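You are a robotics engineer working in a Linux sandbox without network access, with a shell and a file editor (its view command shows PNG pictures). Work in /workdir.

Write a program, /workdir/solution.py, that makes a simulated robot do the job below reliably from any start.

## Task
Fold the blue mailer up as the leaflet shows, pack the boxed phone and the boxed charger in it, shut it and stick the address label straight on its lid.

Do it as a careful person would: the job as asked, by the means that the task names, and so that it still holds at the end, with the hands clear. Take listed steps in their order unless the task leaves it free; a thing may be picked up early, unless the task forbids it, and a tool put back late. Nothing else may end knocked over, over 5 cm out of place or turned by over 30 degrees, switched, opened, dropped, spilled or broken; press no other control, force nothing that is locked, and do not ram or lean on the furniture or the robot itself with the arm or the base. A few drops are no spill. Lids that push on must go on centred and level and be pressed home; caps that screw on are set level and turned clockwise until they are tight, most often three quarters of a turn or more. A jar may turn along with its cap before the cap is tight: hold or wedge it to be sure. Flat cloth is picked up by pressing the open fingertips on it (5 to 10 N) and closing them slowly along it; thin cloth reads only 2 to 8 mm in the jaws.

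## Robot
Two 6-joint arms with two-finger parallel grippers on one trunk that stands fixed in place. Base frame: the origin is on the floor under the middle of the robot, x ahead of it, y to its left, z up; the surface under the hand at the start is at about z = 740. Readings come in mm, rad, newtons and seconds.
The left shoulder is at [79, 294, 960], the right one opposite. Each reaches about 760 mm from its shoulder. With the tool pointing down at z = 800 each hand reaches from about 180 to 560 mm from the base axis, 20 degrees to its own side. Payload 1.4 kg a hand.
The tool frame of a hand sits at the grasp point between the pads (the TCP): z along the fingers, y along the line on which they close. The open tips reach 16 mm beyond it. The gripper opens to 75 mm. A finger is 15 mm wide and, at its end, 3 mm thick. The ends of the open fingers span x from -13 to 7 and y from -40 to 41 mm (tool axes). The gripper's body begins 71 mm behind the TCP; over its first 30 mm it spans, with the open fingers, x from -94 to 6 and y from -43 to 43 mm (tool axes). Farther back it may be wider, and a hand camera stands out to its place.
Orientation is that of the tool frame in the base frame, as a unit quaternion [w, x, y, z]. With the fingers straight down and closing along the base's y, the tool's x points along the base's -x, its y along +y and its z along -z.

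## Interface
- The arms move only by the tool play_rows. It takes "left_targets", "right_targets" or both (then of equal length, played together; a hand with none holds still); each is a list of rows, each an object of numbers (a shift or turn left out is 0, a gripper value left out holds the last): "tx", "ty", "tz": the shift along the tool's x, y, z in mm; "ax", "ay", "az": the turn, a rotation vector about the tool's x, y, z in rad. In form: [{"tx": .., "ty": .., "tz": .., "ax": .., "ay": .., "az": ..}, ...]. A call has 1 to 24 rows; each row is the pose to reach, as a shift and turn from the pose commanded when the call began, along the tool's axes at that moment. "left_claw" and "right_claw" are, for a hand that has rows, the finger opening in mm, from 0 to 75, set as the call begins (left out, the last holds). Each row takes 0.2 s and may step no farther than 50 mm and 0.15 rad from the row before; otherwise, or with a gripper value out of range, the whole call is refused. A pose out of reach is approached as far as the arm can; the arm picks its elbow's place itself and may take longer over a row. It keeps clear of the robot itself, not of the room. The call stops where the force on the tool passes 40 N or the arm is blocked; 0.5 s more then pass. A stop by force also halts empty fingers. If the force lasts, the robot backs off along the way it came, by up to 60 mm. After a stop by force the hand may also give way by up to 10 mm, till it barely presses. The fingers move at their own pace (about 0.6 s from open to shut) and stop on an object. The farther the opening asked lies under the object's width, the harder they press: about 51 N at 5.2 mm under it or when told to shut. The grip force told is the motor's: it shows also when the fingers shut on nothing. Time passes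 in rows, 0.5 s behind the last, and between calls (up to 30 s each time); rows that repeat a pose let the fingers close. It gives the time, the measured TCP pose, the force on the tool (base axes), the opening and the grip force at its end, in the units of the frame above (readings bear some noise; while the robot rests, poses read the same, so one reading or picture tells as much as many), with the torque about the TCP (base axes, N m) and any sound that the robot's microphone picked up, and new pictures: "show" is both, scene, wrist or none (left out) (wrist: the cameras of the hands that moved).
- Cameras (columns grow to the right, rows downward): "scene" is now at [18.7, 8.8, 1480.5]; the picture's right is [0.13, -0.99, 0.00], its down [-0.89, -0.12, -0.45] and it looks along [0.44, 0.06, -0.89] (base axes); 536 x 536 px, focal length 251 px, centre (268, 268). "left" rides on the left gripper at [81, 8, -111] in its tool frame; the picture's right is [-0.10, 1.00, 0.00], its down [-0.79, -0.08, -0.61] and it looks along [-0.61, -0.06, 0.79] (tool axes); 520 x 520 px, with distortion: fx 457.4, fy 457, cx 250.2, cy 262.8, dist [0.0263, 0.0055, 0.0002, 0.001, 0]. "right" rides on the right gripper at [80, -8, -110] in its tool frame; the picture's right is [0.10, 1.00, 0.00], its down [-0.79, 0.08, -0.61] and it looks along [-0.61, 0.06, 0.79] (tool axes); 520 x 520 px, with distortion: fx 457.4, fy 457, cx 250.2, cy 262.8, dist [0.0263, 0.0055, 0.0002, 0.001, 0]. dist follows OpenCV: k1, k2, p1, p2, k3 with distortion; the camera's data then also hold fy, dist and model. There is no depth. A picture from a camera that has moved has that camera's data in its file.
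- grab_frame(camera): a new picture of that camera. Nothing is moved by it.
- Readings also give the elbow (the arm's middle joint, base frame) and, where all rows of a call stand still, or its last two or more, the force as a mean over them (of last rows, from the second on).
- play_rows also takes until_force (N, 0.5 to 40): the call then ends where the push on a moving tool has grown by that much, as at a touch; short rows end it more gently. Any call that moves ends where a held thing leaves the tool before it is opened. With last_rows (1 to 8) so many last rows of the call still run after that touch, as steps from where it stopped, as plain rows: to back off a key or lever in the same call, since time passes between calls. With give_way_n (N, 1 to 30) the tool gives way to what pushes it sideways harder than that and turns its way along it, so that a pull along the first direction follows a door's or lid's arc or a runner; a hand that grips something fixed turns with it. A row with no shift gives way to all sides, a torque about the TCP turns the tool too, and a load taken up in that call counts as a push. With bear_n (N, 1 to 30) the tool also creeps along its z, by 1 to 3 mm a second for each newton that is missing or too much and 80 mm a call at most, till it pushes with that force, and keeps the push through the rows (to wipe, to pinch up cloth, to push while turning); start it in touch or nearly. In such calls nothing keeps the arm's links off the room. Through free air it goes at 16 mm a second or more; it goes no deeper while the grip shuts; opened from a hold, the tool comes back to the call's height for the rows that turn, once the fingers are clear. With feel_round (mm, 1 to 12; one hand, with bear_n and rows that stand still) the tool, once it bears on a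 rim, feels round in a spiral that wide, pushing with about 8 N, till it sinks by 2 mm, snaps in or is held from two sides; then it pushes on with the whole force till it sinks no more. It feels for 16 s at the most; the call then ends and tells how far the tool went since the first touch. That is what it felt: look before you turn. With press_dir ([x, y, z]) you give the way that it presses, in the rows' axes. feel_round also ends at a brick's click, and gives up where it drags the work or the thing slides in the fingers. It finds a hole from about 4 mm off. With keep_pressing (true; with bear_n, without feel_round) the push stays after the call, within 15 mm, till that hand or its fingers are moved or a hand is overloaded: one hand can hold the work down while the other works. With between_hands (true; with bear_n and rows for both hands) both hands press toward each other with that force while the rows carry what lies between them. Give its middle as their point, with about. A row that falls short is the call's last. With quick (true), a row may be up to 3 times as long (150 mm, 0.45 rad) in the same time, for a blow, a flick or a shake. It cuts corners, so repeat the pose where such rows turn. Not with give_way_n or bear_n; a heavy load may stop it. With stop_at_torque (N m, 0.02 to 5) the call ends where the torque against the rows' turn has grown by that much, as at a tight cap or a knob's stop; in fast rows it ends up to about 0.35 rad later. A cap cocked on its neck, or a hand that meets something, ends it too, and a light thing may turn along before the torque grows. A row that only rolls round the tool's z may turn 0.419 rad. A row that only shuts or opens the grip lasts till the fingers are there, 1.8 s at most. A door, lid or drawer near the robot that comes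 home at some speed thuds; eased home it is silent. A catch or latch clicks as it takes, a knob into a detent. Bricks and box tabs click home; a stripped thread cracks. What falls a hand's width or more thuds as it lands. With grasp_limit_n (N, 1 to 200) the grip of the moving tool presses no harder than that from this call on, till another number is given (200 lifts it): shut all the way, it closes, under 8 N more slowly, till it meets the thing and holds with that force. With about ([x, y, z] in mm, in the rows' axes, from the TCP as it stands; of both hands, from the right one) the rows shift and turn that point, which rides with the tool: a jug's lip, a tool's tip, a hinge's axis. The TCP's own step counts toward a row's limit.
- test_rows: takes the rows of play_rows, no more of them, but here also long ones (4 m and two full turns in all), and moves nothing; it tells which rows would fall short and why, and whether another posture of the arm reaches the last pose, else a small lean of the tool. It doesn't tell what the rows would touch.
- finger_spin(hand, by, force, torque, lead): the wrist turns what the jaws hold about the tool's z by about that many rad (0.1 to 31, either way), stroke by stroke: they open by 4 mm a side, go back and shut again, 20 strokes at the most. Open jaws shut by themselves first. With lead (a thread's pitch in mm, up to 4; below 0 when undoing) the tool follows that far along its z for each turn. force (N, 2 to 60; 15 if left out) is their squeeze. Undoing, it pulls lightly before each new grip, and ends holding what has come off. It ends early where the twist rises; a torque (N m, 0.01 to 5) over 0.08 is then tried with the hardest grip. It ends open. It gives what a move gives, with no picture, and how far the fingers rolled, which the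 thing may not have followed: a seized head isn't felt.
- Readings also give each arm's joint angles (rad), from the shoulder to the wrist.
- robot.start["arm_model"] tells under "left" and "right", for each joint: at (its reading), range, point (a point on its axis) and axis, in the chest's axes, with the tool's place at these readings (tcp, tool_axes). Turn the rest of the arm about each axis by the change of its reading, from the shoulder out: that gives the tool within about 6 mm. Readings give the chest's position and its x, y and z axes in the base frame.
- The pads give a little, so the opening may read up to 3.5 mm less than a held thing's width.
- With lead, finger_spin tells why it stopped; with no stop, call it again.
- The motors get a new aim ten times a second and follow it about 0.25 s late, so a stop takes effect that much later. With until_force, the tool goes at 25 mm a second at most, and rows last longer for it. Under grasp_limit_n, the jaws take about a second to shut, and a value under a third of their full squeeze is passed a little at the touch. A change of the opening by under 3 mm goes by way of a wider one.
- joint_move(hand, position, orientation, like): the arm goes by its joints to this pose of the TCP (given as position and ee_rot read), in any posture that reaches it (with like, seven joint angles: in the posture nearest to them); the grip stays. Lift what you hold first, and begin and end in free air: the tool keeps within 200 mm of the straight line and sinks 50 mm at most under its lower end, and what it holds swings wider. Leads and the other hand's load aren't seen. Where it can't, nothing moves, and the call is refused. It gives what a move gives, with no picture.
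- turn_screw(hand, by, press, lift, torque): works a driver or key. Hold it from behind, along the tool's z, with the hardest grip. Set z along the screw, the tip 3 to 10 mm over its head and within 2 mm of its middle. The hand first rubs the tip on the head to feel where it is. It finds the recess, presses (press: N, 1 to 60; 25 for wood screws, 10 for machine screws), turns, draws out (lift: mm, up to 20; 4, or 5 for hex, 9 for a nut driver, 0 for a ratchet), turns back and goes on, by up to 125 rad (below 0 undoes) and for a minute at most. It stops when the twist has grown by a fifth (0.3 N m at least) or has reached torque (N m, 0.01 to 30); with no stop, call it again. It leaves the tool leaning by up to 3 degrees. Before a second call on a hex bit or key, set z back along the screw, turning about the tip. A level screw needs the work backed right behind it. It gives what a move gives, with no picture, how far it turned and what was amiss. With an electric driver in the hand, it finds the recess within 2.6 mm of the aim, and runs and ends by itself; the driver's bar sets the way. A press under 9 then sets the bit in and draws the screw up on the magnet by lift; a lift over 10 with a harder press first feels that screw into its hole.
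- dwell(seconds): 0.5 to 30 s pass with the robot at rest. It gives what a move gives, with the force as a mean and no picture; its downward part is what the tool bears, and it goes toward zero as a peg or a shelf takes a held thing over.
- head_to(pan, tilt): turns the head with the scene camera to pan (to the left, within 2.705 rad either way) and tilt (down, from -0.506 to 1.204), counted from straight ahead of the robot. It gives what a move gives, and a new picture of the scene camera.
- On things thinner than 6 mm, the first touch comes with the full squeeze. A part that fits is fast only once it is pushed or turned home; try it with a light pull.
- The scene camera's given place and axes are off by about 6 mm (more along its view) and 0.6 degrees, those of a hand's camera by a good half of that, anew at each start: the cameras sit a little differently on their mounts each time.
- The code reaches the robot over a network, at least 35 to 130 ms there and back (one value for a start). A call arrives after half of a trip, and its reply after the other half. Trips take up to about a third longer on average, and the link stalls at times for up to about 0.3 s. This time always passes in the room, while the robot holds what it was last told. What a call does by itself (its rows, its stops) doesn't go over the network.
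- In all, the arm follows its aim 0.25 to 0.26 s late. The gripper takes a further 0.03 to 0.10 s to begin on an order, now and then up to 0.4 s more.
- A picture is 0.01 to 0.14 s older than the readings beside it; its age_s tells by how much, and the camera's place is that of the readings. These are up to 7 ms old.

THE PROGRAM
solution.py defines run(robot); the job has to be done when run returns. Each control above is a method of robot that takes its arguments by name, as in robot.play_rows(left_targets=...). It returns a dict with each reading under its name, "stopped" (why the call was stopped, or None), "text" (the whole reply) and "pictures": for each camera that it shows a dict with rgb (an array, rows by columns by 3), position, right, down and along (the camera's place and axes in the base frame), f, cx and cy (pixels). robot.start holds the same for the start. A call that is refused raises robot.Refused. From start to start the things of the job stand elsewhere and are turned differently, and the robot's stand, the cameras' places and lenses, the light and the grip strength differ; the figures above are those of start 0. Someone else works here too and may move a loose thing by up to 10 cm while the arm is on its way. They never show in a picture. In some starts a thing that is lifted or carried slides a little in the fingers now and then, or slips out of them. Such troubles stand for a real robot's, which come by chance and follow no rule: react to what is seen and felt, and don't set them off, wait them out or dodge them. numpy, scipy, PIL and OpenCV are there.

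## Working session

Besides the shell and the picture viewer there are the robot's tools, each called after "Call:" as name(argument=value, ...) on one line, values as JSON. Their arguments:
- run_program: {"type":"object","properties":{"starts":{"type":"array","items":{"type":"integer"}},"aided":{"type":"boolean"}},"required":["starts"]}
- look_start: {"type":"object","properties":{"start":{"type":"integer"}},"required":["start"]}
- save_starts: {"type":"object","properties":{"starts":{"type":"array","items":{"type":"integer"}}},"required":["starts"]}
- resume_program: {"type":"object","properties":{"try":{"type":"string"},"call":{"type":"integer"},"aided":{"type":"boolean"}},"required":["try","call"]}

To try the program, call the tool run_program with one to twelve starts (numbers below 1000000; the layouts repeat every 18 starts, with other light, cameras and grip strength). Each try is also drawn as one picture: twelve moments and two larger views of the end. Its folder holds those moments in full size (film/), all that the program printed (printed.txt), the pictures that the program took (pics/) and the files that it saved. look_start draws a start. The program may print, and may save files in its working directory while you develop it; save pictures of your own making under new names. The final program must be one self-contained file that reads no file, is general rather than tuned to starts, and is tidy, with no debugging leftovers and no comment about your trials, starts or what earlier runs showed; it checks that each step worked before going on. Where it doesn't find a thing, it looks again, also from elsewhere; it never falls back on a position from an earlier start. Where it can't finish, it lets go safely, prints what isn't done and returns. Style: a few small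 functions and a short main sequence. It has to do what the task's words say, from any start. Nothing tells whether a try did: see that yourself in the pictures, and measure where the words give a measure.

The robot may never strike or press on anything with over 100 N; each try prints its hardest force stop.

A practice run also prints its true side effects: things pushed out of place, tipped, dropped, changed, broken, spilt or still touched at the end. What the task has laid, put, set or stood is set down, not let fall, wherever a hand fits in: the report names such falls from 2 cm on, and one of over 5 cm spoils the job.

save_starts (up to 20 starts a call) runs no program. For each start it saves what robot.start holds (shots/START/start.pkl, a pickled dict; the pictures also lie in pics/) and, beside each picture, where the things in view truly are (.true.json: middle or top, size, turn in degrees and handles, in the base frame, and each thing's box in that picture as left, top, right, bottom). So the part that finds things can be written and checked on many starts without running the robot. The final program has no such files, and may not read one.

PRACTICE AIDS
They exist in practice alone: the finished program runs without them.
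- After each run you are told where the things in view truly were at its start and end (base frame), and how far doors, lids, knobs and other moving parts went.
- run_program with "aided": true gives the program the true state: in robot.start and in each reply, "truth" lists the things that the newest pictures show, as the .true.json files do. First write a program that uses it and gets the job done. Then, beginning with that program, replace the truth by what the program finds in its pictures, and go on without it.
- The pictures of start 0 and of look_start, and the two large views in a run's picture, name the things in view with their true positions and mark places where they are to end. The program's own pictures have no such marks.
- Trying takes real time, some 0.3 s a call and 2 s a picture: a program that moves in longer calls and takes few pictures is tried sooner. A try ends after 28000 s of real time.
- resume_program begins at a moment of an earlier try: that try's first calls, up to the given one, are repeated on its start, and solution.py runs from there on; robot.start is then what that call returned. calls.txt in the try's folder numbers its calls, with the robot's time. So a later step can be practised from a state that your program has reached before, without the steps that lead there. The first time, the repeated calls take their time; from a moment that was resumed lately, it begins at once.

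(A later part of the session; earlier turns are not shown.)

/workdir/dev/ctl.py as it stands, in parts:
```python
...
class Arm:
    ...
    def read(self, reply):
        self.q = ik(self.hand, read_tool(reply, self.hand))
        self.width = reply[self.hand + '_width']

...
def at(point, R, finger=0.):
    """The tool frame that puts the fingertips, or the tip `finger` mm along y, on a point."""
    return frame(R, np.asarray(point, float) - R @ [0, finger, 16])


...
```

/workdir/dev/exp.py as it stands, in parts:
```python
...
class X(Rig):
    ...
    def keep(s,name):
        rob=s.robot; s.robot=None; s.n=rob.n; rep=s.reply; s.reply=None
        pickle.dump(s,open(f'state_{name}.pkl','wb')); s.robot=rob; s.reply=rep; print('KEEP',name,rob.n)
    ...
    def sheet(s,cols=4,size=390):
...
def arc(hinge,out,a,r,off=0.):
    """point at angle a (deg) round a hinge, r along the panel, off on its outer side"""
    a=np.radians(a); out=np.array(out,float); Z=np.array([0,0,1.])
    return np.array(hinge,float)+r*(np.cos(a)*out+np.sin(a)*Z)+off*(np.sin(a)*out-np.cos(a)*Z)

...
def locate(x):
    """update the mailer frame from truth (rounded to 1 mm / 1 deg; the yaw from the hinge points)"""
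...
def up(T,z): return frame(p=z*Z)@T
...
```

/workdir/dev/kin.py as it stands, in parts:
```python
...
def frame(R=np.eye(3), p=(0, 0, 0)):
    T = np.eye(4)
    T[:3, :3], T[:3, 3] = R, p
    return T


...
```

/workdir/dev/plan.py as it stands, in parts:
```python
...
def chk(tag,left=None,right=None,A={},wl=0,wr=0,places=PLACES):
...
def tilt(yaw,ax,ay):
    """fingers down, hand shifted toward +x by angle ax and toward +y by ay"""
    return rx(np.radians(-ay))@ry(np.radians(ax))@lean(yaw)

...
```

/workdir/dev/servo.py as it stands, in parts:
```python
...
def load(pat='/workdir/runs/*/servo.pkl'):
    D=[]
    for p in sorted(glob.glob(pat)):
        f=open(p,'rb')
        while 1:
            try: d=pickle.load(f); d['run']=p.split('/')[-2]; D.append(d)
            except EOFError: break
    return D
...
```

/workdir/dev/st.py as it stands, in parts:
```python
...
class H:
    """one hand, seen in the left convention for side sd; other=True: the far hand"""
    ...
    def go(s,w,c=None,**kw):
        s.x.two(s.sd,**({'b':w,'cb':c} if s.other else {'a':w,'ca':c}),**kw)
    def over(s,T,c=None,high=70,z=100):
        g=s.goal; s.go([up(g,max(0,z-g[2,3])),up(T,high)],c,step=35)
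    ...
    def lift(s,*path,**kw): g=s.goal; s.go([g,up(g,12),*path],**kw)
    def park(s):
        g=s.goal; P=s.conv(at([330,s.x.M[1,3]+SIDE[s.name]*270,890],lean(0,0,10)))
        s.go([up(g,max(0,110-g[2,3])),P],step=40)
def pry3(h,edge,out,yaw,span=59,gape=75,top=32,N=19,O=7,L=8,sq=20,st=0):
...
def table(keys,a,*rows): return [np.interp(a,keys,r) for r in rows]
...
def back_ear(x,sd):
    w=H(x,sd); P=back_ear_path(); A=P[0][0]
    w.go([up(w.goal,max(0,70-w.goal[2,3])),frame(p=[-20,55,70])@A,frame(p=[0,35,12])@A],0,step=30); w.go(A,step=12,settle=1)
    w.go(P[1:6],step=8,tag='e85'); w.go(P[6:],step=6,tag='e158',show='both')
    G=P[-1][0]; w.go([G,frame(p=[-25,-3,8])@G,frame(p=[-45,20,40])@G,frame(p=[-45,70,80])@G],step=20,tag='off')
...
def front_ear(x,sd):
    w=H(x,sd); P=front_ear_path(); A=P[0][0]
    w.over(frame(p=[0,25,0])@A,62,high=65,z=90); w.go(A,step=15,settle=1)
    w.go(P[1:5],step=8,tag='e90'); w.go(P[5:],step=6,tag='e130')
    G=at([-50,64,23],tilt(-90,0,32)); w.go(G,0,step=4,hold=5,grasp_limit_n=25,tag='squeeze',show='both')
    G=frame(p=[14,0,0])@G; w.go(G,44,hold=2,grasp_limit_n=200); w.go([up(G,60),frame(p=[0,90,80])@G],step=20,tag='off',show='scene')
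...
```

```bash
cd /workdir/dev; cat geo.py plan.py srch.py last.sh tmpl.py vis0.py errm.py mkcal.py; ls ../runs | tail -5; ls ../start0/pics; ./last.sh 200 | tail -60
```

```text
import sys; sys.path.insert(0,'/workdir/dev')
from ctl import *
from scipy.spatial import cKDTree, ConvexHull
def skin(V,step=5.):
    V=np.array(V,float); out=[]
    for s in ConvexHull(V).simplices:
        a,b,c=V[s]; n=int(max(np.linalg.norm(a-b),np.linalg.norm(a-c),np.linalg.norm(b-c))/step)+1
        out+=[a+(b-a)*i/n+(c-a)*j/n for i in range(n+1) for j in range(n+1-i)]
    out=np.array(out); _,i=np.unique(np.round(out/step*1.5),axis=0,return_index=True); return np.r_[out[i],V]
def box(x,y,z): return [(a,b,c) for a in x for b in y for c in z]
def cyl(c0,c1,r):
    c0,c1=np.array(c0,float),np.array(c1,float); d=(c1-c0)/np.linalg.norm(c1-c0); u=np.cross(d,[.3,.5,.8]); u/=np.linalg.norm(u); v=np.cross(d,u)
    return [c+r*(np.cos(a)*u+np.sin(a)*v) for c in (c0,c1) for a in np.arange(12)*np.pi/6]
FING=np.r_[skin(box((-6,6),(0,3),(16,))+box((-40,6),(0,10),(-25,))),skin(box((-40,6),(0,10),(-25,))+box((-70,6),(0,24),(-62,))),skin(box((-90,6),(0,24),(-71,-62)))]
RACK=skin(box((-70,-20),(-57,57),(-73,-88)))
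BODY=skin(box((-94,6),(-43,43),(-71,-101))); MOT=skin(cyl([-44,0,-100],[-44,0,-195],30))
CAM={h:skin(box((72,105),(8*s-14,8*s+14),(-138,-105))) for h,s in SIDE.items()}; STALK=skin(box((-20,80),(-4,4),(-128,-120)))
def parts(h,T,w):
    q=ik(h,T); P,A,_=chain(h,q)
    d={'fing':apply(T,np.r_[FING+[0,w/2,0],(FING+[0,w/2,0])*[1,-1,1]]),'body':apply(T,np.r_[BODY,RACK] if w<45 else BODY),'mot':apply(T,MOT),'cam':apply(T,CAM[h]),'stalk':apply(T,STALK)}
    d['w5']=skin(cyl(P[4]-SIDE[h]*A[4]*10,P[4]+SIDE[h]*A[4]*70,30),8); d['w4']=skin(cyl(P[3]-A[3]*35,P[3]+A[3]*35,30),8)
    d['fore']=skin(cyl(P[3],P[3]+(P[2]-P[3])*.6,30),10)
    return d
def dist(A,B):
    out=[]
    for a in A:
        t=cKDTree(A[a])
        for b in B: out.append((t.query(B[b],distance_upper_bound=150)[0].min(),a,b))
    return sorted(out)

from box import *
def boxdist(P,angles):
    """distance of points (mailer frame) to each panel"""
    F=folded(angles); out={}
    for n,(_,_,_,poly) in PANELS.items():
        Q=apply(inv(F[n]),P); A=np.array(poly,float); E=np.roll(A,-1,0)-A; N=np.c_[E[:,1],-E[:,0]]/np.linalg.norm(E,axis=1)[:,None]
        N*=np.sign(((A-A.mean(0))*N).sum(1))[:,None]
        d=np.maximum(((Q[:,None,:2]-A)*N).sum(2).max(1),0); out[n]=np.hypot(d,np.maximum(np.abs(Q[:,2]-1.5)-1.5,0))
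    return out
def touching(h,T,w,M,angles,lim=4):
    o=[]
    for part,P in parts(h,T,w).items():
        if part in('fore','w4','w5'): continue
        Q=apply(inv(M),P); far=np.linalg.norm(apply(inv(T),P)[:,2:]-16,axis=1)>14
        for n,d in boxdist(Q[far],angles).items():
            if d.min()<lim: o.append(f"{h[0]}.{part}~{n if isinstance(n,str) else n[0]+'+-'[n[1]<0]}:{d.min():.0f}")
        if Q[far,2].min()<lim: o.append(f'{h[0]}.{part}~table:{Q[far,2].min():.0f}')
    return o
import sys; sys.path.insert(0,'/workdir/dev')
from ctl import *; from box import *; import geo
np.set_printoptions(precision=1,suppress=True,linewidth=220)
PLACES=[(376,36),(360,-15),(420,10),(400,130),(400,240)]
def plate(P): return np.hypot(np.maximum(P[:,0]-150,0),np.maximum(np.abs(P[:,2]-883)-10,0)).min()
def chk(tag,left=None,right=None,A={},wl=0,wr=0,places=PLACES):
    H={h:(T,w) for h,T,w in (('left',left,wl),('right',right,wr)) if T is not None}; o=f'{tag:9s}'
    for h,(T,w) in H.items():
        Ms=[frame(rz(np.radians([*p,0][2])),[*p[:2],740]) for p in places]
        o+=f' {h[0]}m '+' '.join(f'{margin(h,M@T):.2f}' for M in Ms)
        PP=[(M,np.vstack(list(geo.parts(h,M@T,w).values()))) for M in Ms if ik(h,M@T) is not None]
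        if PP:
            pl=[int(plate(P)) for M,P in PP]; wall=max((P[:,0]-M[0,3]+np.abs(P[:,1]-M[1,3])).max() for M,P in PP)
            o+=(f' plate{pl}' if min(pl)<50 else '')+(f' wall{wall:.0f}' if wall>480 else '')
    for p in places:
        M=frame(rz(np.radians([*p,0][2])),[*p[:2],740])
        if all(ik(h,M@T) is not None for h,(T,w) in H.items()):
            if len(H)==2:
                d=geo.dist(*[geo.parts(h,M@T,w) for h,(T,w) in H.items()]); o+=' | '+' '.join(f'{b}~{c}:{a:.0f}' for a,b,c in d[:2] if a<80)
            o+=' | '+' '.join(t for h,(T,w) in H.items() for t in geo.touching(h,M@T,w,M,A,6)); break
    print(o)
Z=np.array([0,0,1.])
def unit(a): return np.array([np.cos(np.radians(a)),np.sin(np.radians(a)),0])
def inpoly(P,poly):
    A=np.array(poly,float); E=np.roll(A,-1,0)-A; N=np.c_[E[:,1],-E[:,0]]/np.linalg.norm(E,axis=1)[:,None]
    N*=np.sign(((A-A.mean(0))*N).sum(1))[:,None]
    return ((P[:,None,:2]-A)*N).sum(2).max(1)<0
FINE=np.r_[geo.skin(geo.box((-6,6),(-3,3),(16,))+geo.box((-40,6),(-10,10),(-25,)),1.5),geo.FING,geo.FING*[1,-1,1],geo.BODY,geo.RACK,geo.CAM['left']]
def tilt(yaw,ax,ay):
    """fingers down, hand shifted toward +x by angle ax and toward +y by ay"""
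    return rx(np.radians(-ay))@ry(np.radians(ax))@lean(yaw)

def arc(hinge,out,a,r,off=0.):
    a=np.radians(a); out=np.array(out,float)
    return np.array(hinge,float)+r*(np.cos(a)*out+np.sin(a)*Z)+off*(np.sin(a)*out-np.cos(a)*Z)
from plan import *
import itertools
def hand(w=0,step=7):
    F=np.r_[geo.skin(geo.box((-6,6),(0,3),(16,))+geo.box((-40,6),(0,10),(-25,)),step),geo.skin(geo.box((-40,6),(0,10),(-25,))+geo.box((-70,6),(0,24),(-62,)),step*1.5)]+[0,w/2,0]
    return np.r_[F,F*[1,-1,1],geo.skin(geo.box((-94,6),(-43,43),(-71,-101)),14),geo.skin(geo.box((-70,-20),(-57,57),(-73,-88)),12) if w<45 else F[:1],geo.skin(geo.box((72,105),(-20,20),(-138,-105)),16),geo.skin(geo.box((-20,80),(-4,4),(-128,-120)),16),geo.skin(geo.cyl([-44,0,-100],[-44,0,-195],30),20)]
PL=[(360,-70),(410,-70),(360,70),(410,70)]
def search(tag,p,A,yaws,axs,ays,w=0,fs=0,skip=14,other=None,places=PL,n=3,ignore=(),feeder=True):
    H=hand(w); out=[]; F=folded(A); far=H[:,2]<16-skip
    tree=None if other is None else geo.cKDTree(apply(other,hand(0)))
    for yaw,ax,ay in itertools.product(yaws,axs,ays):
        R=tilt(yaw,ax,ay); T=at(p,R,0 if np.isscalar(fs) else np.sign(R[:,1]@fs)*w/2)
        m=min(margin('left',frame(p=[*q,740])@T) for q in places)
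        if m<.05: continue
        Q=apply(T,H); D=geo.boxdist(Q[far],A); c,nm=min(((d.min(),str(k)) for k,d in D.items() if k not in ignore))
        low=Q[(Q[:,1]>240),2].min(initial=200) if feeder else 200; o=200 if tree is None else tree.query(Q)[0].min()
        pl=plate(Q+[min(q[0] for q in places),0,740])
        out.append((min(m/.2,c/6,(low-55)/30,o/50,pl/55),yaw,ax,ay,m,c,nm,low,o,pl))
    out.sort(reverse=True)
    for o in out[:n]: print(f'{tag:8s} s{o[0]:.2f} yaw{o[1]} ax{o[2]} ay{o[3]} m{o[4]:.2f} c{o[5]:.0f} {o[6]} low{o[7]:.0f} o{o[8]:.0f} pl{o[9]:.0f}')
#!/bin/bash
d=$(ls -d /workdir/runs/*/ | sort | tail -1); echo $d; cut -c1-${1:-220} $d/log.txt; tail -4 $d/printed.txt | cut -c1-200
import sys; sys.path.insert(0,'/workdir/dev')
from raw import *; from vis0 import *
from scipy.optimize import least_squares
from scipy.ndimage import map_coordinates
HALF=[(-103.7,0),(-104.7,5),(-107,8.3),(-110.5,10.2),(-114.6,10.7),(-114.6,90),None,(-112.8,92),(-111.5,112),(-98,137),(-57,137),None,(-53,139),(-53,156.3),None,(-48.4,158),(-46,223.3),(-12,223.3),None,(12,223.3),(46,223.3),(48.4,158),None,(53,156.3),(53,139),None,(57,137),(98,137),(111.5,112),(112.5,98),None,(120.3,97),(127.3,110.5),(139.5,124),(158,136),(188.3,136),(206.3,85),None,(217,77.3),(251,77.3),(261,74.3),(268,67.3),(271,57),(271,0)]
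def samples(half=HALF,step=3.):
    P,N=[],[]
    for a,b in zip(half,half[1:]):
        if a is None or b is None: continue
        a,b=np.array(a,float),np.array(b,float); l=np.linalg.norm(b-a); n=max(1,int(l/step)); d=(b-a)/l
        for t in (np.arange(n)+.5)/n:
            for s in (1,-1):
                P.append([*(a+t*(b-a))*[1,s],3]); N.append([-d[1],d[0]*s,0])
    return np.array(P),np.array(N)
def creases():
    P,N=[],[]
    for x,w in ((-51.6,85),(51.6,85),(114.2,78),(215,74)):
        for y in np.arange(-w,w,6): P.append([x,y,3]);N.append([1,0,0])
    for y,a,b in ((93.2,-48,-14),(93.2,14,48),(90,-110,-58),(90,58,110),(82.5,120,205)):
        for x in np.arange(a,b,6):
            for s in (1,-1): P.append([x,y*s,3]);N.append([0,1,0])
    return np.array(P,float),np.array(N,float)
def maps(pic):
    im=cv2.GaussianBlur(pic['rgb'].astype(np.float32),(0,0),.7)
    return (im[...,2]-im[...,0])/(im.sum(-1)+30), im
def look(pic,T,P,N,reach,m):
    uv=project(pic,T,P); t=project(pic,T,P+np.cross(N,[0,0,1])*.5)-uv; o=project(pic,T,P+N*.5)-uv
    n=np.stack([-t[:,1],t[:,0]],1); n/=np.linalg.norm(n,axis=1)[:,None]+1e-9; n*=np.sign((n*o).sum(1))[:,None]
    s=np.arange(-reach-3,reach+3.01,.5); Q=uv[:,None]+n[:,None]*s[None,:,None]
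    return uv,n,s,map_coordinates(m,[Q[...,1],Q[...,0]],order=1,cval=np.nan)
def fit(pic,T,use_crease=True,reaches=(45,30,20,12,8,5,4,3,3),half=HALF):
    b,im=maps(pic); P,N=samples(half); C,CN=creases()
    for reach in reaches:
        uv,n,s,v=look(pic,T,P,N,reach,b); _,_,_,vb=look(pic,T,P,N,reach,im[...,2]-im[...,0]*.5)
        g=vb[:,:-2]-vb[:,2:]; 
        ok=np.zeros_like(g,bool); ok[:,5:-5]=(v[:,:-12]>.1)&(v[:,12:]<.03)
        ok&=(np.fmin.accumulate(v[:,::-1],1)[:,::-1][:,1:-1]<(-.08 if reach>6 else 0.0))
        g=np.where(ok,np.nan_to_num(g),0); k=(g*(1-.5*np.abs(s[1:-1])/(reach+3))).argmax(1); good=g.max(1)>4
        i=np.arange(len(k)); k=np.clip(k,2,g.shape[1]-3); w=g[i[:,None],k[:,None]+np.arange(-2,3)]; off=s[1:-1][k]+.5*(w@np.arange(-2,3))/(w.sum(1)+1e-9)
        PP,tg,nn,W=P[good],(uv+n*off[:,None])[good],n[good],np.ones(good.sum())
        ne=good.sum()
        if use_crease and reach<=8:
            uv,n,s,v=look(pic,T,C,CN,reach+4,cv2.GaussianBlur(im[...,2],(0,0),1.3)); _,_,_,vb=look(pic,T,C,CN,reach+4,b)
            g=(v[:,:-16]+v[:,16:])/2-v[:,8:-8]; gd=(np.nan_to_num(vb).min(1)>.12)&(np.nan_to_num(g).max(1)>3); off=s[8:-8][np.nan_to_num(g).argmax(1)]
            PP=np.r_[PP,C[gd]];tg=np.r_[tg,(uv+n*off[:,None])[gd]];nn=np.r_[nn,n[gd]];W=np.r_[W,np.ones(gd.sum())*use_crease]
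        if len(PP)<10: return T,None
        c=PP.mean(0); A=frame(p=c)
        mk=lambda x: A@twist(x*[1,1,1,.005,.005,.005])@inv(A)@T
        r=least_squares(lambda x: np.r_[W*((project(pic,mk(x),PP)-tg)*nn).sum(1),x*(.5 if reach>15 else .05)],np.zeros(6),loss='cauchy',f_scale=max(reach/4,.7))
        T=mk(r.x)
    res=r.fun[:len(PP)]
    return T,dict(n=ne,nc=len(PP)-ne,mad=np.median(np.abs(res[:ne])),res=res,P=PP,ne=ne)
if __name__=='__main__':
    acc=[];out={}
    for run,M in (('003_start0',frame(rz(np.radians(4.4)),[376,36,740])),('003_start3',frame(rz(np.radians(-6)),[367,50,740]))):
        L=pickle.load(open(f'/workdir/runs/{run}/log.pkl','rb'))
        for k,e in enumerate(L):
            if e['tag']!='cal': continue
            h,pic=list(e['r']['pictures'].items())[0]
            T0=inv(M)@cam_frame(pic); T,info=fit(pic,T0)
            out[run,k]=(T,info)
            if info and info['mad']<1 and info['n']>100:
                im=rectify(pic,T,s=3).astype(np.float32); bl=(im[...,2]-im[...,0])/(im.sum(-1)+30)
                bad=cv2.morphologyEx((np.abs(bl)<.06).astype(np.uint8),cv2.MORPH_OPEN,np.ones((15,15)))
                bad=cv2.dilate(bad,np.ones((21,21)))>0
                acc.append(np.where(bad[...,None],0,im).astype(np.uint8))
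    print(len(acc),np.round([v[1]['mad'] for v in out.values() if v[1]],1))
    S=sum(a.astype(np.float32) for a in acc); n=sum((a.sum(-1)>0).astype(np.float32) for a in acc)
    im=(S/np.maximum(n,1)[...,None]*1.4).clip(0,255).astype(np.uint8)[:,:,::-1].copy()
    cv2.imwrite('/workdir/v/mosaic.png',im)
    for p in HALF:
        if p:
            for s in (1,-1): cv2.circle(im,(round((240-p[1]*s)*3),round((285-p[0])*3)),2,(0,0,255),-1)
    cv2.imwrite('/workdir/v/a.png',im)
    pickle.dump(out,open('/workdir/dev/fits.pkl','wb'))
import cv2, numpy as np
from kin import *
def cam_frame(pic):
    R=np.array([pic['right'],pic['down'],pic['along']]).T
    return frame(Rot.from_matrix(R).as_matrix(),pic['position'])
def project(pic,T,P):
    c=apply(inv(T),P); z=np.maximum(c[...,2],1e-3); x,y=c[...,0]/z,c[...,1]/z
    k1,k2,p1,p2,k3=pic.get('dist',np.zeros(5))
    r2=np.minimum(x*x+y*y,4); g=1+r2*(k1+r2*(k2+r2*k3))
    u=x*g+2*p1*x*y+p2*(r2+2*x*x); v=y*g+p1*(r2+2*y*y)+2*p2*x*y
    return np.stack([pic['f']*u+pic['cx'],pic.get('fy',pic['f'])*v+pic['cy']],-1)
def rectify(pic,T,xr=(-130,285),yr=(-240,240),z=3,s=2.):
    X,Y=np.meshgrid(np.arange(xr[1],xr[0],-1/s),np.arange(yr[1],yr[0],-1/s),indexing='ij')
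    uv=project(pic,T,np.stack([X,Y,X*0+z],-1)).astype(np.float32)
    return cv2.remap(pic['rgb'],uv[...,0],uv[...,1],cv2.INTER_CUBIC)
import sys; sys.path.insert(0,'/workdir/dev')
from raw import *; from vis0 import *; from tmpl import samples
from scipy.optimize import least_squares
np.set_printoptions(precision=2,suppress=True,linewidth=200)
F=pickle.load(open('/workdir/dev/fits.pkl','rb'))
for run,M in (('003_start0',frame(rz(np.radians(4.4)),[376,36,740])),('003_start3',frame(rz(np.radians(-6)),[367,50,740]))):
    L=pickle.load(open(f'/workdir/runs/{run}/log.pkl','rb'))
    for h in SIDE:
        D=[]
        for k,e in enumerate(L):
            if e['tag']=='cal' and h in e['r']['pictures']:
                T,info=F[run,k]; pic=e['r']['pictures'][h]
                if not info or info['mad']>.7 or info['n']<120: continue
                q=ik(h,tool(e['r'],h)); qc=ik(h,e['cmd'][h]); q0=joints(L[k-1]['r'],h)
                D.append(dict(q=q,e=qc-q,s=np.sign(q-q0),X=inv(tool(e['r'],h))@cam_frame(pic),T=M@T,P=apply(M,info['P'][::5]),pic=pic,k=k))
        def grav(q):
            pts,ax,T=chain(h,q); ms=[(1.4,(pts[1]+pts[2])/2,2),(1.0,(pts[2]+pts[3])/2,3),(.5,(pts[3]+pts[4])/2,4),(.9,apply(T,[-35,0,-115]),6)]
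            return np.array([sum(ax[j]@np.cross(p-pts[j],[0,0,-m*9.81e-3]) for m,p,n in ms if j<n) for j in range(6)])
        for d in D: d['g']=grav(d['q'])
        def model(x,d):
            q=d['q']+x[:6]*.01+x[12:18]*.001*d['g']+x[18:24]*.001*d['s']+x[24:30]*.001*np.tanh(d['g']*5)+x[36:42]*.001*(d['q']-[.4,.4,1.5,1.2,1.57,0])
            return twist(x[30:36]*[1,1,1,.001,.001,.001])@fk(h,q)@twist(x[6:12]*[1,1,1,.001,.001,.001])@d['X']
        def res(x):
            return np.concatenate([(project(d['pic'],model(x,d),d['P'])-project(d['pic'],d['T'],d['P'])).ravel()*3/np.sqrt(len(d['P'])) for d in D])
        print(run,h,len(D))
        for name,idx in (('none',[]),('off',range(6)),('off+cam',range(12)),('+flex',range(18)),('+lash dir',range(24)),('+lash grav',[*range(18),*range(24,30)]),('+base',[*range(18),*range(24,36)]),('all',range(42))):
            idx=list(idx); x=np.zeros(42)
            def f(v):
                x[idx]=v; return np.r_[res(x),v*.1]
            if idx: r=least_squares(f,np.zeros(len(idx)),loss='soft_l1'); x[idx]=r.x
            tip=np.array([apply(d['T']@inv(d['X']),[0,0,0])-apply(model(x,d)@inv(d['X']),[0,0,0]) for d in D])
            ang=np.degrees([gap(d['T'],model(x,d))[1] for d in D])
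            print(f'  {name:10s} px {np.sqrt((res(x)**2).sum()/9/len(D)):.2f} tip',np.sqrt((tip**2).mean(0)),'ang %.2f'%np.median(ang), x[idx].round(1) if name in('+flex','all') else '')
import sys; sys.path.insert(0,'/workdir/dev')
from raw import *; from vis0 import *; from ctl import *
from scipy.optimize import least_squares
np.set_printoptions(precision=2,suppress=True,linewidth=200)
F=pickle.load(open('/workdir/dev/fits.pkl','rb')); out={}
for run,M in (('003_start0',frame(rz(np.radians(4.4)),[376,36,740])),('003_start3',frame(rz(np.radians(-6)),[367,50,740]))):
    L=pickle.load(open(f'/workdir/runs/{run}/log.pkl','rb')); D=[]
    for k,e in enumerate(L):
        if e['tag']=='cal':
            h,pic=list(e['r']['pictures'].items())[0]; T,info=F[run,k]
            if not info or info['mad']>.4 or info['n']<120: continue
            q=ik(h,tool(e['r'],h)); qc=ik(h,e['cmd'][h])
            D.append(dict(h=h,q=q,way=np.clip((qc-q)/DRAG,-1,1),X=inv(tool(e['r'],h))@cam_frame(pic),T=T,P=info['P'][::8],pic=pic))
    n=len(ARM_SPREAD)
    def parts(x): return {'left':x[:n]*ARM_SPREAD,'right':x[n:2*n]*ARM_SPREAD},M@twist([x[-3]*.5,x[-2]*.5,0,0,0,x[-1]*.004])
    def cam(E,d): return true_tool(d['h'],d['q'],d['way'],E[d['h']])@twist(E[d['h']][-6:])@d['X']
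    def res(x):
        E,MM=parts(x)
        return np.concatenate([(project(d['pic'],inv(MM)@cam(E,d),d['P'])-project(d['pic'],d['T'],d['P'])).ravel()*2/np.sqrt(len(d['P'])) for d in D]+[x])
    r=least_squares(res,np.zeros(2*n+3),loss='soft_l1'); E,MM=parts(r.x)
    tip=np.array([apply(MM@d['T']@inv(d['X']),[0,0,0])-apply(cam(E,d)@inv(d['X']),[0,0,0]) for d in D])
    print(run,np.sqrt((tip**2).mean(0)),r.x[:n],r.x[n:],sep='\n')
    out[run[4:]]=(E,MM)
pickle.dump(out,open('/workdir/dev/cal.pkl','wb'))
048_start0
049_start0
050_start0
051_start0
052_start0
000_left.json
000_left.png
000_right.json
000_right.png
000_scene.json
000_scene.png
/workdir/runs/052_start0/
    located 96 [381.7  31.7] 0.0 M[382, 32, 742] 0 t0 lfe=-5 rfe=-5
100 pin        r [  -3.6 -140.7    3.7] e[ 1.4 -0.7  0.7] f[ -0.2   0.1 -19.5] w60 r16 | M[382, 32, 742] 0 t0 F=83 B=82 Lid=1 rfe=-5 rbe=-11 rt=1 
104 e85        l [19.  99.  13.8] e[-2.2 -0.8  0.8] f[-0.  -1.9 -1.2] w0 r6 | M[377, 33, 742] 1 t0 lfe=-5 rfe=-5 lbe=86 rbe=-11 rt=1 
105 e158       l [32.2 65.4 11.6] e[-1.9  2.4 -1.4] f[ 2.1 -2.4 -1. ] w0 r3 | M[377, 33, 742] 1 t0 F=83 B=82 lfe=-5 rfe=-5 lbe=156 rt=1 
106 off        l [ -8.6 134.2  94.7] e[2.4 1.3 1.7] f[-0.2 -0.3 -0.4] w0 r4 | M[377, 33, 742] 1 t0 lfe=-5 rfe=-5 lbe=84 rt=1 
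110 e90        l [-56.5  99.4  21.1] e[-4.5  2.4 -1.9] f[ 0.6 -2.1  0.4] w62 r5 | M[386, 30, 742] -2 t0 F=90 lfe=99 rfe=-7 lbe=84 rt=1 l.fing~front ear+:2
111 e130       l [-51.8  64.4  22.1] e[ 2.2  0.4 -0.9] f[-0.5 -0.4  0.5] w62 r4 | M[386, 30, 742] -2 t0 F=80 B=81 lfe=141 rfe=-5 lbe=84 rt=1 
112 squeeze    l [-45.8  63.   23.2] e[ 4.2 -1.   0.2] f[-0.2 -0.7 -1. ] w23 r2 | M[386, 30, 742] -2 t0 F=78 lfe=158 rfe=-5 lbe=84 rbe=-11 rt=1 l.fing~front:0 l.fing~front ear+:0
114 off        l [-35.7 156.4 102.4] e[ 0.3  2.4 -0.6] f[ 0.1 -0.5  0.1] w44 r5 | M[385, 30, 742] -2 t0 lfe=89 rfe=-5 rbe=-11 rt=1 
    located 118 [385.  30.] -2.0 M[385, 30, 742] -2 t0 lfe=89 rfe=-5 rt=1
KEEP ears1 118
122 pin        l [ -3.8 139.9   2.8] e[ 1.2 -0.1 -0.2] f[ -0.3  -0.1 -19. ] w59 r17 | M[385, 30, 742] -2 t0 F=83 B=80 Lid=1 lfe=89 lbe=84 lt=1 rt=1 
126 e85        r [  34.9 -105.4   14.2] e[13.7 -5.7  1.2] f[-1.7  3.8 -1.4] w0 r7 | M[371, 28, 745] -6 t2 lfe=89 rfe=-5 lbe=84 rbe=30 lo=2 lt=1 rt=1 r.fing~back ear-:0
127 e158       r [ 47.9 -87.8   3.8] e[ 13.9 -24.8  -9.2] f[ 3.4 10.5 -4.6] w0 r12 | M[374, 34, 742] -5 t0 B=85 lfe=89 rfe=-5 lbe=84 rbe=49 rt=1 r.fing~back ear-:0
128 off        r [  -9.9 -134.7   92.8] e[ 1.1 -1.8 -0.2] f[-0.1  0.7 -0.8] w0 r7 | M[344, 42, 742] -15 t0 lfe=100 rfe=-5 lbe=84 rbe=23 ro=1 
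132 e90        r [-47.1 -89.9  27.2] e[4.9 7.1 4.2] f[ 0.   0.9 -1.2] w62 r5 | M[344, 42, 742] -15 t0 B=68 lfe=102 rfe=-5 lbe=84 rbe=16 rw=-2 
133 e130       r [-52.  -59.8  23.6] e[2.  4.2 0.6] f[ 0.  -0.  -0.9] w62 r6 | M[344, 42, 742] -15 t0 F=85 B=67 lfe=102 rfe=-5 lbe=84 rbe=18 rw=-2 
134 squeeze    r [-51.4 -64.5  21.5] e[-1.4 -0.5 -1.5] f[ 0.2  0.3 -0.9] w17 r1 | M[344, 42, 742] -15 t0 F=85 B=67 lfe=102 rfe=-5 lbe=84 rbe=18 r.fing~front:1 r.fing~front ear-:1
136 off        r [ -33.7 -157.2  103. ] e[ 2.3 -3.2 -0. ] f[-0.2  0.9 -1. ] w44 r4 | M[344, 42, 742] -15 t0 lfe=102 rfe=-5 lbe=84 rbe=18 rw=-2 
    located 140 [344.3  42. ] -15.0 M[344, 42, 741] -15 t0 lfe=89 lbe=84 rbe=18 lt=1 rw=-2
KEEP ears-1 140
142 nudge      l [ 44.1  54.5 189.6] e[-1.9 -0.5 -0.4] f[-0.2  0.4  0.5] w0 r8 | M[342, 33, 741] -20 t0 F=84 B=68 Lid=-1 Tk=1 lfe=89 lbe=83 rbe=18 rw=-2 
143 nudged     l [ -0.3 169.4 191.6] e[-0.3 -0.6  1.6] f[ 0.3 -0.3  0.1] w0 r5 | M[342, 33, 741] -20 t0 lfe=89 lbe=83 rbe=18 lt=1 rw=-2 
    located 145 [342.3  33.3] -20.0 M[342, 33, 741] -20 t0 lfe=89 rfe=-5 lbe=83 rbe=18 lt=1 rw=-2
KEEP ears 145
```

View /workdir/v/s0.png

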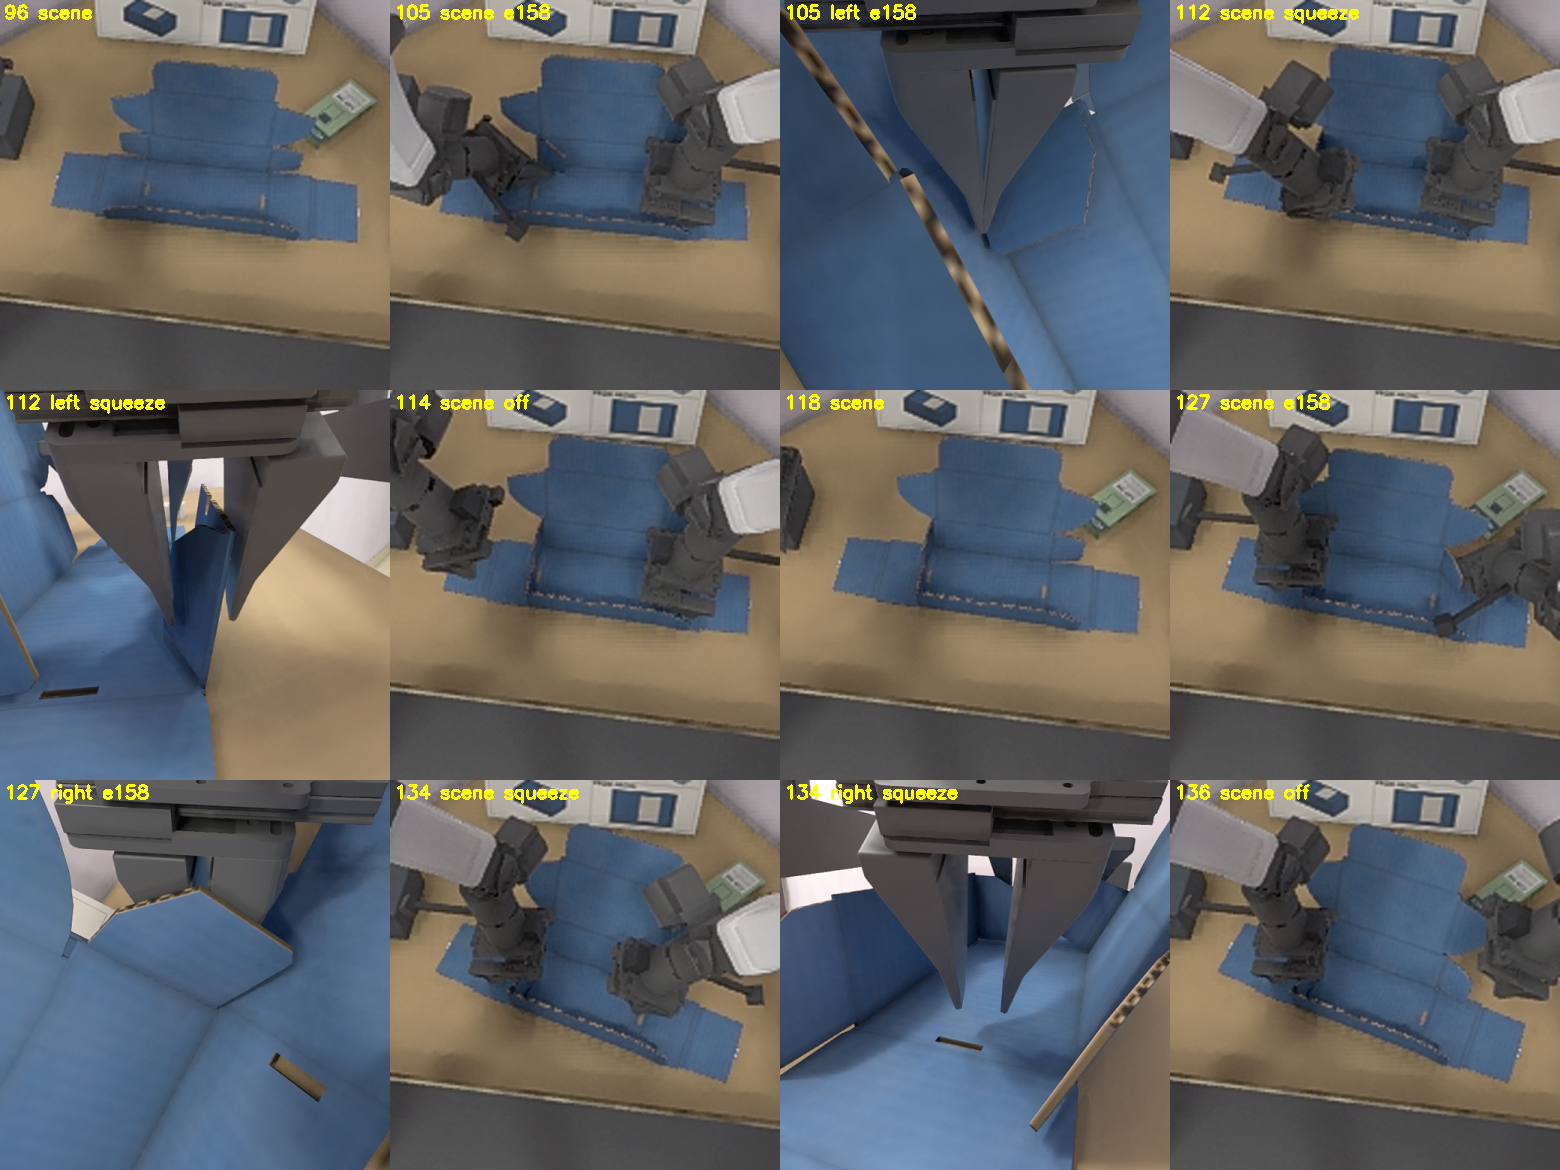

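```bash
cd /workdir/dev; cat > t.py <<'E'
from plan import *
X_=np.array([1.,0,0])
def side(R,d): return np.sign(R[:,1]@d)
A={'front':83,'back':85}
A2={**A,'front':89,'back':89,('front ear',-1):90,('back ear',-1):90,('outer',-1):90,('top',-1):90,('inner',-1):90}
PL=[(376,36),(360,-15),(410,0),(400,70)]
R=tilt(-90,0,32); FE=at([-23,64,23],R,side(R,X_)*31); SQ=at([-50,64,23],R)
BE=at([34,63,13],tilt(35,-31,44))
for p,R in (((-20,-42,3),tilt(0,-15,-20)),((-15,-45,3),tilt(0,-20,-15)),((-15,-45,3),tilt(20,-20,-15)),((-10,-40,3),tilt(30,-20,-20))):
    Hd=at(p,R); print(p)
    chk('fe',FE,Hd,A2,62,0,PL); chk('sq',SQ,Hd,A2,0,0,PL); chk('be',BE,Hd,A2,0,0,PL)
    chk('chain',at([-10,72,68],tilt(0,-25,10)),Hd,A2,48,0,PL); chk('chain',at([-10,72,25],tilt(0,-25,0)),Hd,A2,48,0,PL)
E
python t.py
```

```text
(-20, -42, 3)
fe        lm 0.73 0.77 0.94 0.79 rm 1.02 0.82 1.06 1.22 | fing~body:56 body~body:60 | r.fing~front:5 r.fing~lid:5 r.fing~front ear-:0 r.fing~wing-:5 r.fing~outer-:2 r.fing~top-:0 r.fing~inner-:0 r.body~lid:4 r.body~wing-:3 r.body~top-:6
sq        lm 0.75 0.79 0.96 0.81 rm 1.02 0.82 1.06 1.22 | fing~body:56 body~body:60 | l.fing~front:0 l.fing~front ear+:0 r.fing~front:5 r.fing~lid:5 r.fing~front ear-:0 r.fing~wing-:5 r.fing~outer-:2 r.fing~top-:0 r.fing~inner-:0 r.body~lid:4 r.body~wing-:3 r.body~top-:6
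be        lm 0.58 0.57 0.74 0.67 rm 1.02 0.82 1.06 1.22 |  | l.fing~back ear+:2 l.body~front ear+:5 l.body~wing+:0 r.fing~front:5 r.fing~lid:5 r.fing~front ear-:0 r.fing~wing-:5 r.fing~outer-:2 r.fing~top-:0 r.fing~inner-:0 r.body~lid:4 r.body~wing-:3 r.body~top-:6
chain     lm 0.80 0.88 1.02 0.83 plate[55, 40, 89, 79] rm 1.02 0.82 1.06 1.22 | fing~body:64 body~body:77 | r.fing~front:5 r.fing~lid:5 r.fing~front ear-:0 r.fing~wing-:5 r.fing~outer-:2 r.fing~top-:0 r.fing~inner-:0 r.body~lid:4 r.body~wing-:3 r.body~top-:6
chain     lm 0.86 0.97 1.10 0.87 plate[57, 41, 90, 80] rm 1.02 0.82 1.06 1.22 | fing~body:44 body~body:49 | r.fing~front:5 r.fing~lid:5 r.fing~front ear-:0 r.fing~wing-:5 r.fing~outer-:2 r.fing~top-:0 r.fing~inner-:0 r.body~lid:4 r.body~wing-:3 r.body~top-:6
(-15, -45, 3)
fe        lm 0.73 0.77 0.94 0.79 rm 1.01 0.80 1.04 1.22 plate[64, 49, 96, 86] | fing~body:49 body~body:53 | r.fing~front:4 r.fing~front ear-:3 r.fing~outer-:5 r.fing~top-:0 r.fing~inner-:0
sq        lm 0.75 0.79 0.96 0.81 rm 1.01 0.80 1.04 1.22 plate[64, 49, 96, 86] | fing~body:49 body~body:53 | l.fing~front:0 l.fing~front ear+:0 r.fing~front:4 r.fing~front ear-:3 r.fing~outer-:5 r.fing~top-:0 r.fing~inner-:0
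be        lm 0.58 0.57 0.74 0.67 rm 1.01 0.80 1.04 1.22 plate[64, 49, 96, 86] |  | l.fing~back ear+:2 l.body~front ear+:5 l.body~wing+:0 r.fing~front:4 r.fing~front ear-:3 r.fing~outer-:5 r.fing~top-:0 r.fing~inner-:0
chain     lm 0.80 0.88 1.02 0.83 plate[55, 40, 89, 79] rm 1.01 0.80 1.04 1.22 plate[64, 49, 96, 86] | fing~body:58 body~body:71 | r.fing~front:4 r.fing~front ear-:3 r.fing~outer-:5 r.fing~top-:0 r.fing~inner-:0
chain     lm 0.86 0.97 1.10 0.87 plate[57, 41, 90, 80] rm 1.01 0.80 1.04 1.22 plate[64, 49, 96, 86] | fing~body:37 w5~w5:40 | r.fing~front:4 r.fing~front ear-:3 r.fing~outer-:5 r.fing~top-:0 r.fing~inner-:0
(-15, -45, 3)
fe        lm 0.73 0.77 0.94 0.79 rm 1.06 0.84 1.07 1.27 | fing~body:29 body~body:33 | r.fing~front:1 r.fing~front ear-:4 r.fing~outer-:5 r.fing~top-:0 r.fing~inner-:0 r.body~lid:1 r.body~wing-:0
sq        lm 0.75 0.79 0.96 0.81 rm 1.06 0.84 1.07 1.27 | body~body:33 fing~body:34 | l.fing~front:0 l.fing~front ear+:0 r.fing~front:1 r.fing~front ear-:4 r.fing~outer-:5 r.fing~top-:0 r.fing~inner-:0 r.body~lid:1 r.body~wing-:0
be        lm 0.58 0.57 0.74 0.67 rm 1.06 0.84 1.07 1.27 |  | l.fing~back ear+:2 l.body~front ear+:5 l.body~wing+:0 r.fing~front:1 r.fing~front ear-:4 r.fing~outer-:5 r.fing~top-:0 r.fing~inner-:0 r.body~lid:1 r.body~wing-:0
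chain     lm 0.80 0.88 1.02 0.83 plate[55, 40, 89, 79] rm 1.06 0.84 1.07 1.27 | fing~body:42 body~body:57 | r.fing~front:1 r.fing~front ear-:4 r.fing~outer-:5 r.fing~top-:0 r.fing~inner-:0 r.body~lid:1 r.body~wing-:0
chain     lm 0.86 0.97 1.10 0.87 plate[57, 41, 90, 80] rm 1.06 0.84 1.07 1.27 | fing~body:20 w5~w5:25 | r.fing~front:1 r.fing~front ear-:4 r.fing~outer-:5 r.fing~top-:0 r.fing~inner-:0 r.body~lid:1 r.body~wing-:0
(-10, -40, 3)
fe        lm 0.73 0.77 0.94 0.79 rm 1.03 0.81 1.05 1.24 | fing~body:26 body~body:31 | r.fing~front:3 r.fing~lid:4 r.fing~front ear-:3 r.fing~outer-:4 r.fing~top-:0 r.fing~inner-:0 r.body~lid:0 r.body~wing-:5
sq        lm 0.75 0.79 0.96 0.81 rm 1.03 0.81 1.05 1.24 | fing~body:29 body~body:31 | l.fing~front:0 l.fing~front ear+:0 r.fing~front:3 r.fing~lid:4 r.fing~front ear-:3 r.fing~outer-:4 r.fing~top-:0 r.fing~inner-:0 r.body~lid:0 r.body~wing-:5
be        lm 0.58 0.57 0.74 0.67 rm 1.03 0.81 1.05 1.24 |  | l.fing~back ear+:2 l.body~front ear+:5 l.body~wing+:0 r.fing~front:3 r.fing~lid:4 r.fing~front ear-:3 r.fing~outer-:4 r.fing~top-:0 r.fing~inner-:0 r.body~lid:0 r.body~wing-:5
chain     lm 0.80 0.88 1.02 0.83 plate[55, 40, 89, 79] rm 1.03 0.81 1.05 1.24 | fing~body:38 body~body:52 | r.fing~front:3 r.fing~lid:4 r.fing~front ear-:3 r.fing~outer-:4 r.fing~top-:0 r.fing~inner-:0 r.body~lid:0 r.body~wing-:5
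chain     lm 0.86 0.97 1.10 0.87 plate[57, 41, 90, 80] rm 1.03 0.81 1.05 1.24 | fing~body:18 body~body:22 | r.fing~front:3 r.fing~lid:4 r.fing~front ear-:3 r.fing~outer-:4 r.fing~top-:0 r.fing~inner-:0 r.body~lid:0 r.body~wing-:5
```

```bash
cd /workdir; python - <<'E'
import json
T=json.load(open('shots/0/pics/000_scene.true.json')) if __import__('os').path.exists('shots/0/pics/000_scene.true.json') else None
import glob; print(glob.glob('shots/0/*')+glob.glob('shots/0/pics/*'))
for t in (T if isinstance(T,list) else T.get('things',T)):
    if 'mailer ' not in t['name']: print(t)
E
```

```text
['shots/0/start.pkl', 'shots/0/pics', 'shots/0/pics/000_scene.png', 'shots/0/pics/000_left.json', 'shots/0/pics/000_left.png', 'shots/0/pics/000_scene.json', 'shots/0/pics/000_scene.true.json', 'shots/0/pics/000_right.true.json', 'shots/0/pics/000_right.png', 'shots/0/pics/000_left.true.json', 'shots/0/pics/000_right.json']
{'name': 'blue mailer', 'centre': [376.0, 36.0, 741.0], 'size': [186.0, 103.0, 3.0], 'yaw': -86.0, 'tilt': 0, 'foot_top_z': [740.0, 743.0], 'box': [248, 257, 307, 289]}
{'name': 'boxed phone', 'centre': [547.0, -158.0, 749.0], 'size': [56.0, 128.0, 19.0], 'yaw': 46.0, 'tilt': 0, 'foot_top_z': [740.0, 759.0], 'box': [320, 221, 359, 250]}
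{'name': 'boxed charger', 'centre': [366.0, -279.0, 750.0], 'size': [46.0, 78.0, 20.0], 'yaw': 77.0, 'tilt': 0, 'foot_top_z': [740.0, 760.0], 'box': [369, 272, 390, 300]}
{'name': 'address label', 'centre': [414.0, 384.0, 815.0], 'size': [60.0, 80.0, 0.0], 'yaw': -90.0, 'tilt': 0, 'foot_top_z': [815.0, 816.0], 'box': [156, 228, 182, 251]}
{'name': 'label feeder', 'centre': [457.0, 384.0, 777.0], 'size': [120.0, 118.0, 75.0], 'yaw': -90.0, 'tilt': 0, 'foot_top_z': [740.0, 815.0], 'box': [151, 213, 198, 255]}
```

```bash
cd /workdir/dev; cat >> st.py <<'E'

HOLD=((-12,-40,4),tilt(0,-20,-10))
def pin_base(h,N=20):
    T=at(*HOLD); h.over(frame(p=[-28,0,0])@T,0,high=85); h.go(up(T,8),step=15,settle=1); h.go([up(T,-1),(T,[0,0,-N])],step=4,tag='pin')
def unpin_base(h): g=h.goal; h.lift(frame(p=[-28,-5,85])@g); h.park()
def lift_path(x0=-16):
    P=[]
    for a in (7,15,25,35,45,55,65,75,85,92):
        h,ax,rad,tan=table([7,45,65,92],a,[12,12,15,26],[-12,-25,-25,-25],[4,2.5,1,0],[.8,1.2,1.2,1.2])
        P.append((at(arc([x0,93.2,1.5],Y_,a,128.5)+[0,3.5,-h],tilt(0,ax,10)),arc(O3,Y_,a,-rad,-tan)))
    return P
def side_wall(x,sd,x0=-16):
    w=H(x,sd); P=lift_path(x0); A=frame(p=[0,8,0])@P[0][0]
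    w.go([up(A,45)],0,step=25); w.go(A,step=12,settle=1)
    w.go([(P[0][0],P[0][1]*[1,1,0])],step=3,tag='edge')
    w.go(P[:5],step=10,tag='a45'); w.go(P[5:],step=12,tag='a90',show='scene')
    Q=lambda y,z,ay,f,g=60:(at([x0,y,z],tilt(0,-25,ay),-g/2),[0,*f])
    w.go(Q(70,100,15,(-1.5,-.7)),60,step=8,hold=2,tag='open')
    w.go([Q(58,88,15,(-1.5,-1.5)),Q(51,70,15,(-1,-2.3))],step=8,tag='flat',show='scene')
    w.go([Q(50,50,10,(0,-2.3)),Q(52,32,5,(.5,-2))],step=8,tag='down',show='both')
    G=at([x0,90,28],tilt(0,-25,0)); w.go(G,0,step=3,hold=6,grasp_limit_n=30,tag='pinch',show='both')
    w.go(G,30,hold=2,grasp_limit_n=200,tag='loose'); w.go([frame(p=[-25,0,60])@G,frame(p=[-25,70,80])@G],step=20,tag='off',show='scene')
E
python - <<'E'
import re
s=open('/workdir/dev/st.py').read()
s=s.replace("w.go(G,0,step=4,hold=5,grasp_limit_n=25,tag='squeeze',show='both')","w.go(G,0,step=4,hold=9,grasp_limit_n=25,tag='squeeze')")
s=s.replace("step=6,tag='e158',show='both')","step=6,tag='e158')")
open('/workdir/dev/st.py','w').write(s)
E
cat > ../solution.py <<'E'
import sys; sys.path.insert(0,'/workdir/dev')
from st import *
def run(robot):
    x=X.load(robot,'052_start0/state_ears1.pkl'); locate(x)
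    try:
        sd=-1; w=H(x,sd); h=H(x,sd,True)
        pin_base(h); back_ear(x,sd); front_ear(x,sd); locate(x); x.keep('ears')
        pry3(w,[-20,223.3,0],[0,1,0],0,top=36,N=17,O=6,st=-20); x.keep('pried')
        side_wall(x,sd); w.park(); unpin_base(h); locate(x); x.keep('side')
    finally: x.sheet()
E
```

```text
(no output)
```

Call:
resume_program(try="052_start0", call=118, aided=true)

```text
start 0: the program ran to its end; ended at 376 s after 53 calls; force stops 0; side effects: none; picture: runs/053_start0/film.png
truly, at the start (base frame, mm): blue mailer middle [376.0, 36.0, 741.0], turned -86.0 degrees; boxed phone middle [547.0, -158.0, 749.0], turned 46.0 degrees; blue mailer inside top [380.0, 37.0, 743.0], turned -86.0 degrees; boxed charger middle [366.0, -279.0, 750.0], turned 77.0 degrees; address label middle [414.0, 384.0, 815.0], turned -90.0 degrees; blue mailer left wall top middle [363.0, 196.0, 741.0], turned to -0.0 degrees (shut 90.0, open 0.0); blue mailer left outer wall middle [366.0, 161.0, 741.0], turned to -0.0 degrees (shut 90.0, open 0.0); blue mailer left inner wall middle [360.0, 229.0, 741.0], turned to -0.0 degrees (shut 90.0, open 0.0); blue mailer left front ear middle [286.0, 142.0, 741.0], turned to -0.0 degrees (shut 90.0, open 0.0); blue mailer left back ear middle [448.0, 155.0, 741.0], turned to 0.0 degrees (shut 90.0, open 0.0); blue mailer front wall middle [293.0, 30.0, 741.0], turned to 0.0 degrees (shut 90.0, open 0.0); blue mailer right front ear middle [303.0, -82.0, 741.0], turned to -0.0 degrees (shut 90.0, open 0.0); blue mailer back wall middle [459.0, 43.0, 741.0], turned to -0.0 degrees (shut 90.0, open 0.0); blue mailer left lid wing middle [531.0, 154.0, 741.0], turned to 0.0 degrees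 (shut 90.0, open 0.0); label feeder middle [457.0, 384.0, 777.0], turned -90.0 degrees; blue mailer right inner wall middle [391.0, -157.0, 741.0], turned to -0.0 degrees (shut 90.0, open 0.0)
truly, at the end (base frame, mm): blue mailer middle [385.0, 30.0, 741.0], turned -92.0 degrees; boxed phone middle [547.0, -158.0, 749.0], turned 46.0 degrees; blue mailer inside top [389.0, 30.0, 743.0], turned -92.0 degrees; boxed charger middle [366.0, -279.0, 750.0], turned 77.0 degrees; address label middle [414.0, 384.0, 815.0], turned -90.0 degrees; blue mailer right inner wall middle [379.0, -164.0, 743.0], turned to 0.9 degrees (shut 90.0, open 0.0); blue mailer left inner wall middle [391.0, 224.0, 742.0], turned to -0.1 degrees (shut 90.0, open 0.0); blue mailer right wall top middle [380.0, -130.0, 742.0], turned to 0.8 degrees (shut 90.0, open 0.0); label feeder middle [457.0, 384.0, 777.0], turned -90.0 degrees; blue mailer left wall top middle [390.0, 190.0, 742.0], turned to -0.2 degrees (shut 90.0, open 0.0); blue mailer right outer wall middle [381.0, -95.0, 742.0], turned to 0.4 degrees (shut 90.0, open 0.0); blue mailer left front ear middle [356.0, 121.0, 774.0], turned to 90.5 degrees (shut 90.0, open 0.0); blue mailer left outer wall middle [389.0, 155.0, 742.0], turned to 0.5 degrees (shut 90.0, open 0.0); blue mailer right lid wing middle [483.0, -78.0, 843.0], turned to 0.0 degrees (shut 90.0, open 0.0); blue mailer right back ear middle [428.0, -70.0, 778.0], turned to 68.4 degrees (shut 90.0, open 0.0); blue mailer left lid wing middle [489.0, 132.0, 843.0], turned to -0.0 degrees (shut 90.0, open 0.0)
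truly, parts that move: blue mailer left wall top turns from 90 (shut) to 0 (open) degrees: -0 at the start, -0.2 to 0.1 on the way, -0.2 at the end; blue mailer left outer wall turns from 90 (shut) to 0 (open) degrees: -0 at the start, -0 to 0.8 on the way, 0.5 at the end; blue mailer left inner wall turns from 90 (shut) to 0 (open) degrees: -0 at the start, -0.1 to 0.1 on the way, -0.1 at the end; blue mailer left front ear turns from 90 (shut) to 0 (open) degrees: -0 at the start, -5 to 169.4 on the way, 90.5 at the end; blue mailer left back ear turns from 90 (shut) to 0 (open) degrees: 0 at the start, -10.7 to 157.9 on the way, 84.5 at the end; blue mailer front wall turns from 90 (shut) to 0 (open) degrees: 0 at the start, 0 to 92.6 on the way, 83.9 at the end; blue mailer right front ear turns from 90 (shut) to 0 (open) degrees: -0 at the start, -8.3 to 172 on the way, 89.8 at the end; blue mailer back wall turns from 90 (shut) to 0 (open) degrees: -0 at the start, -0 to 85.1 on the way, 63.9 at the end
```

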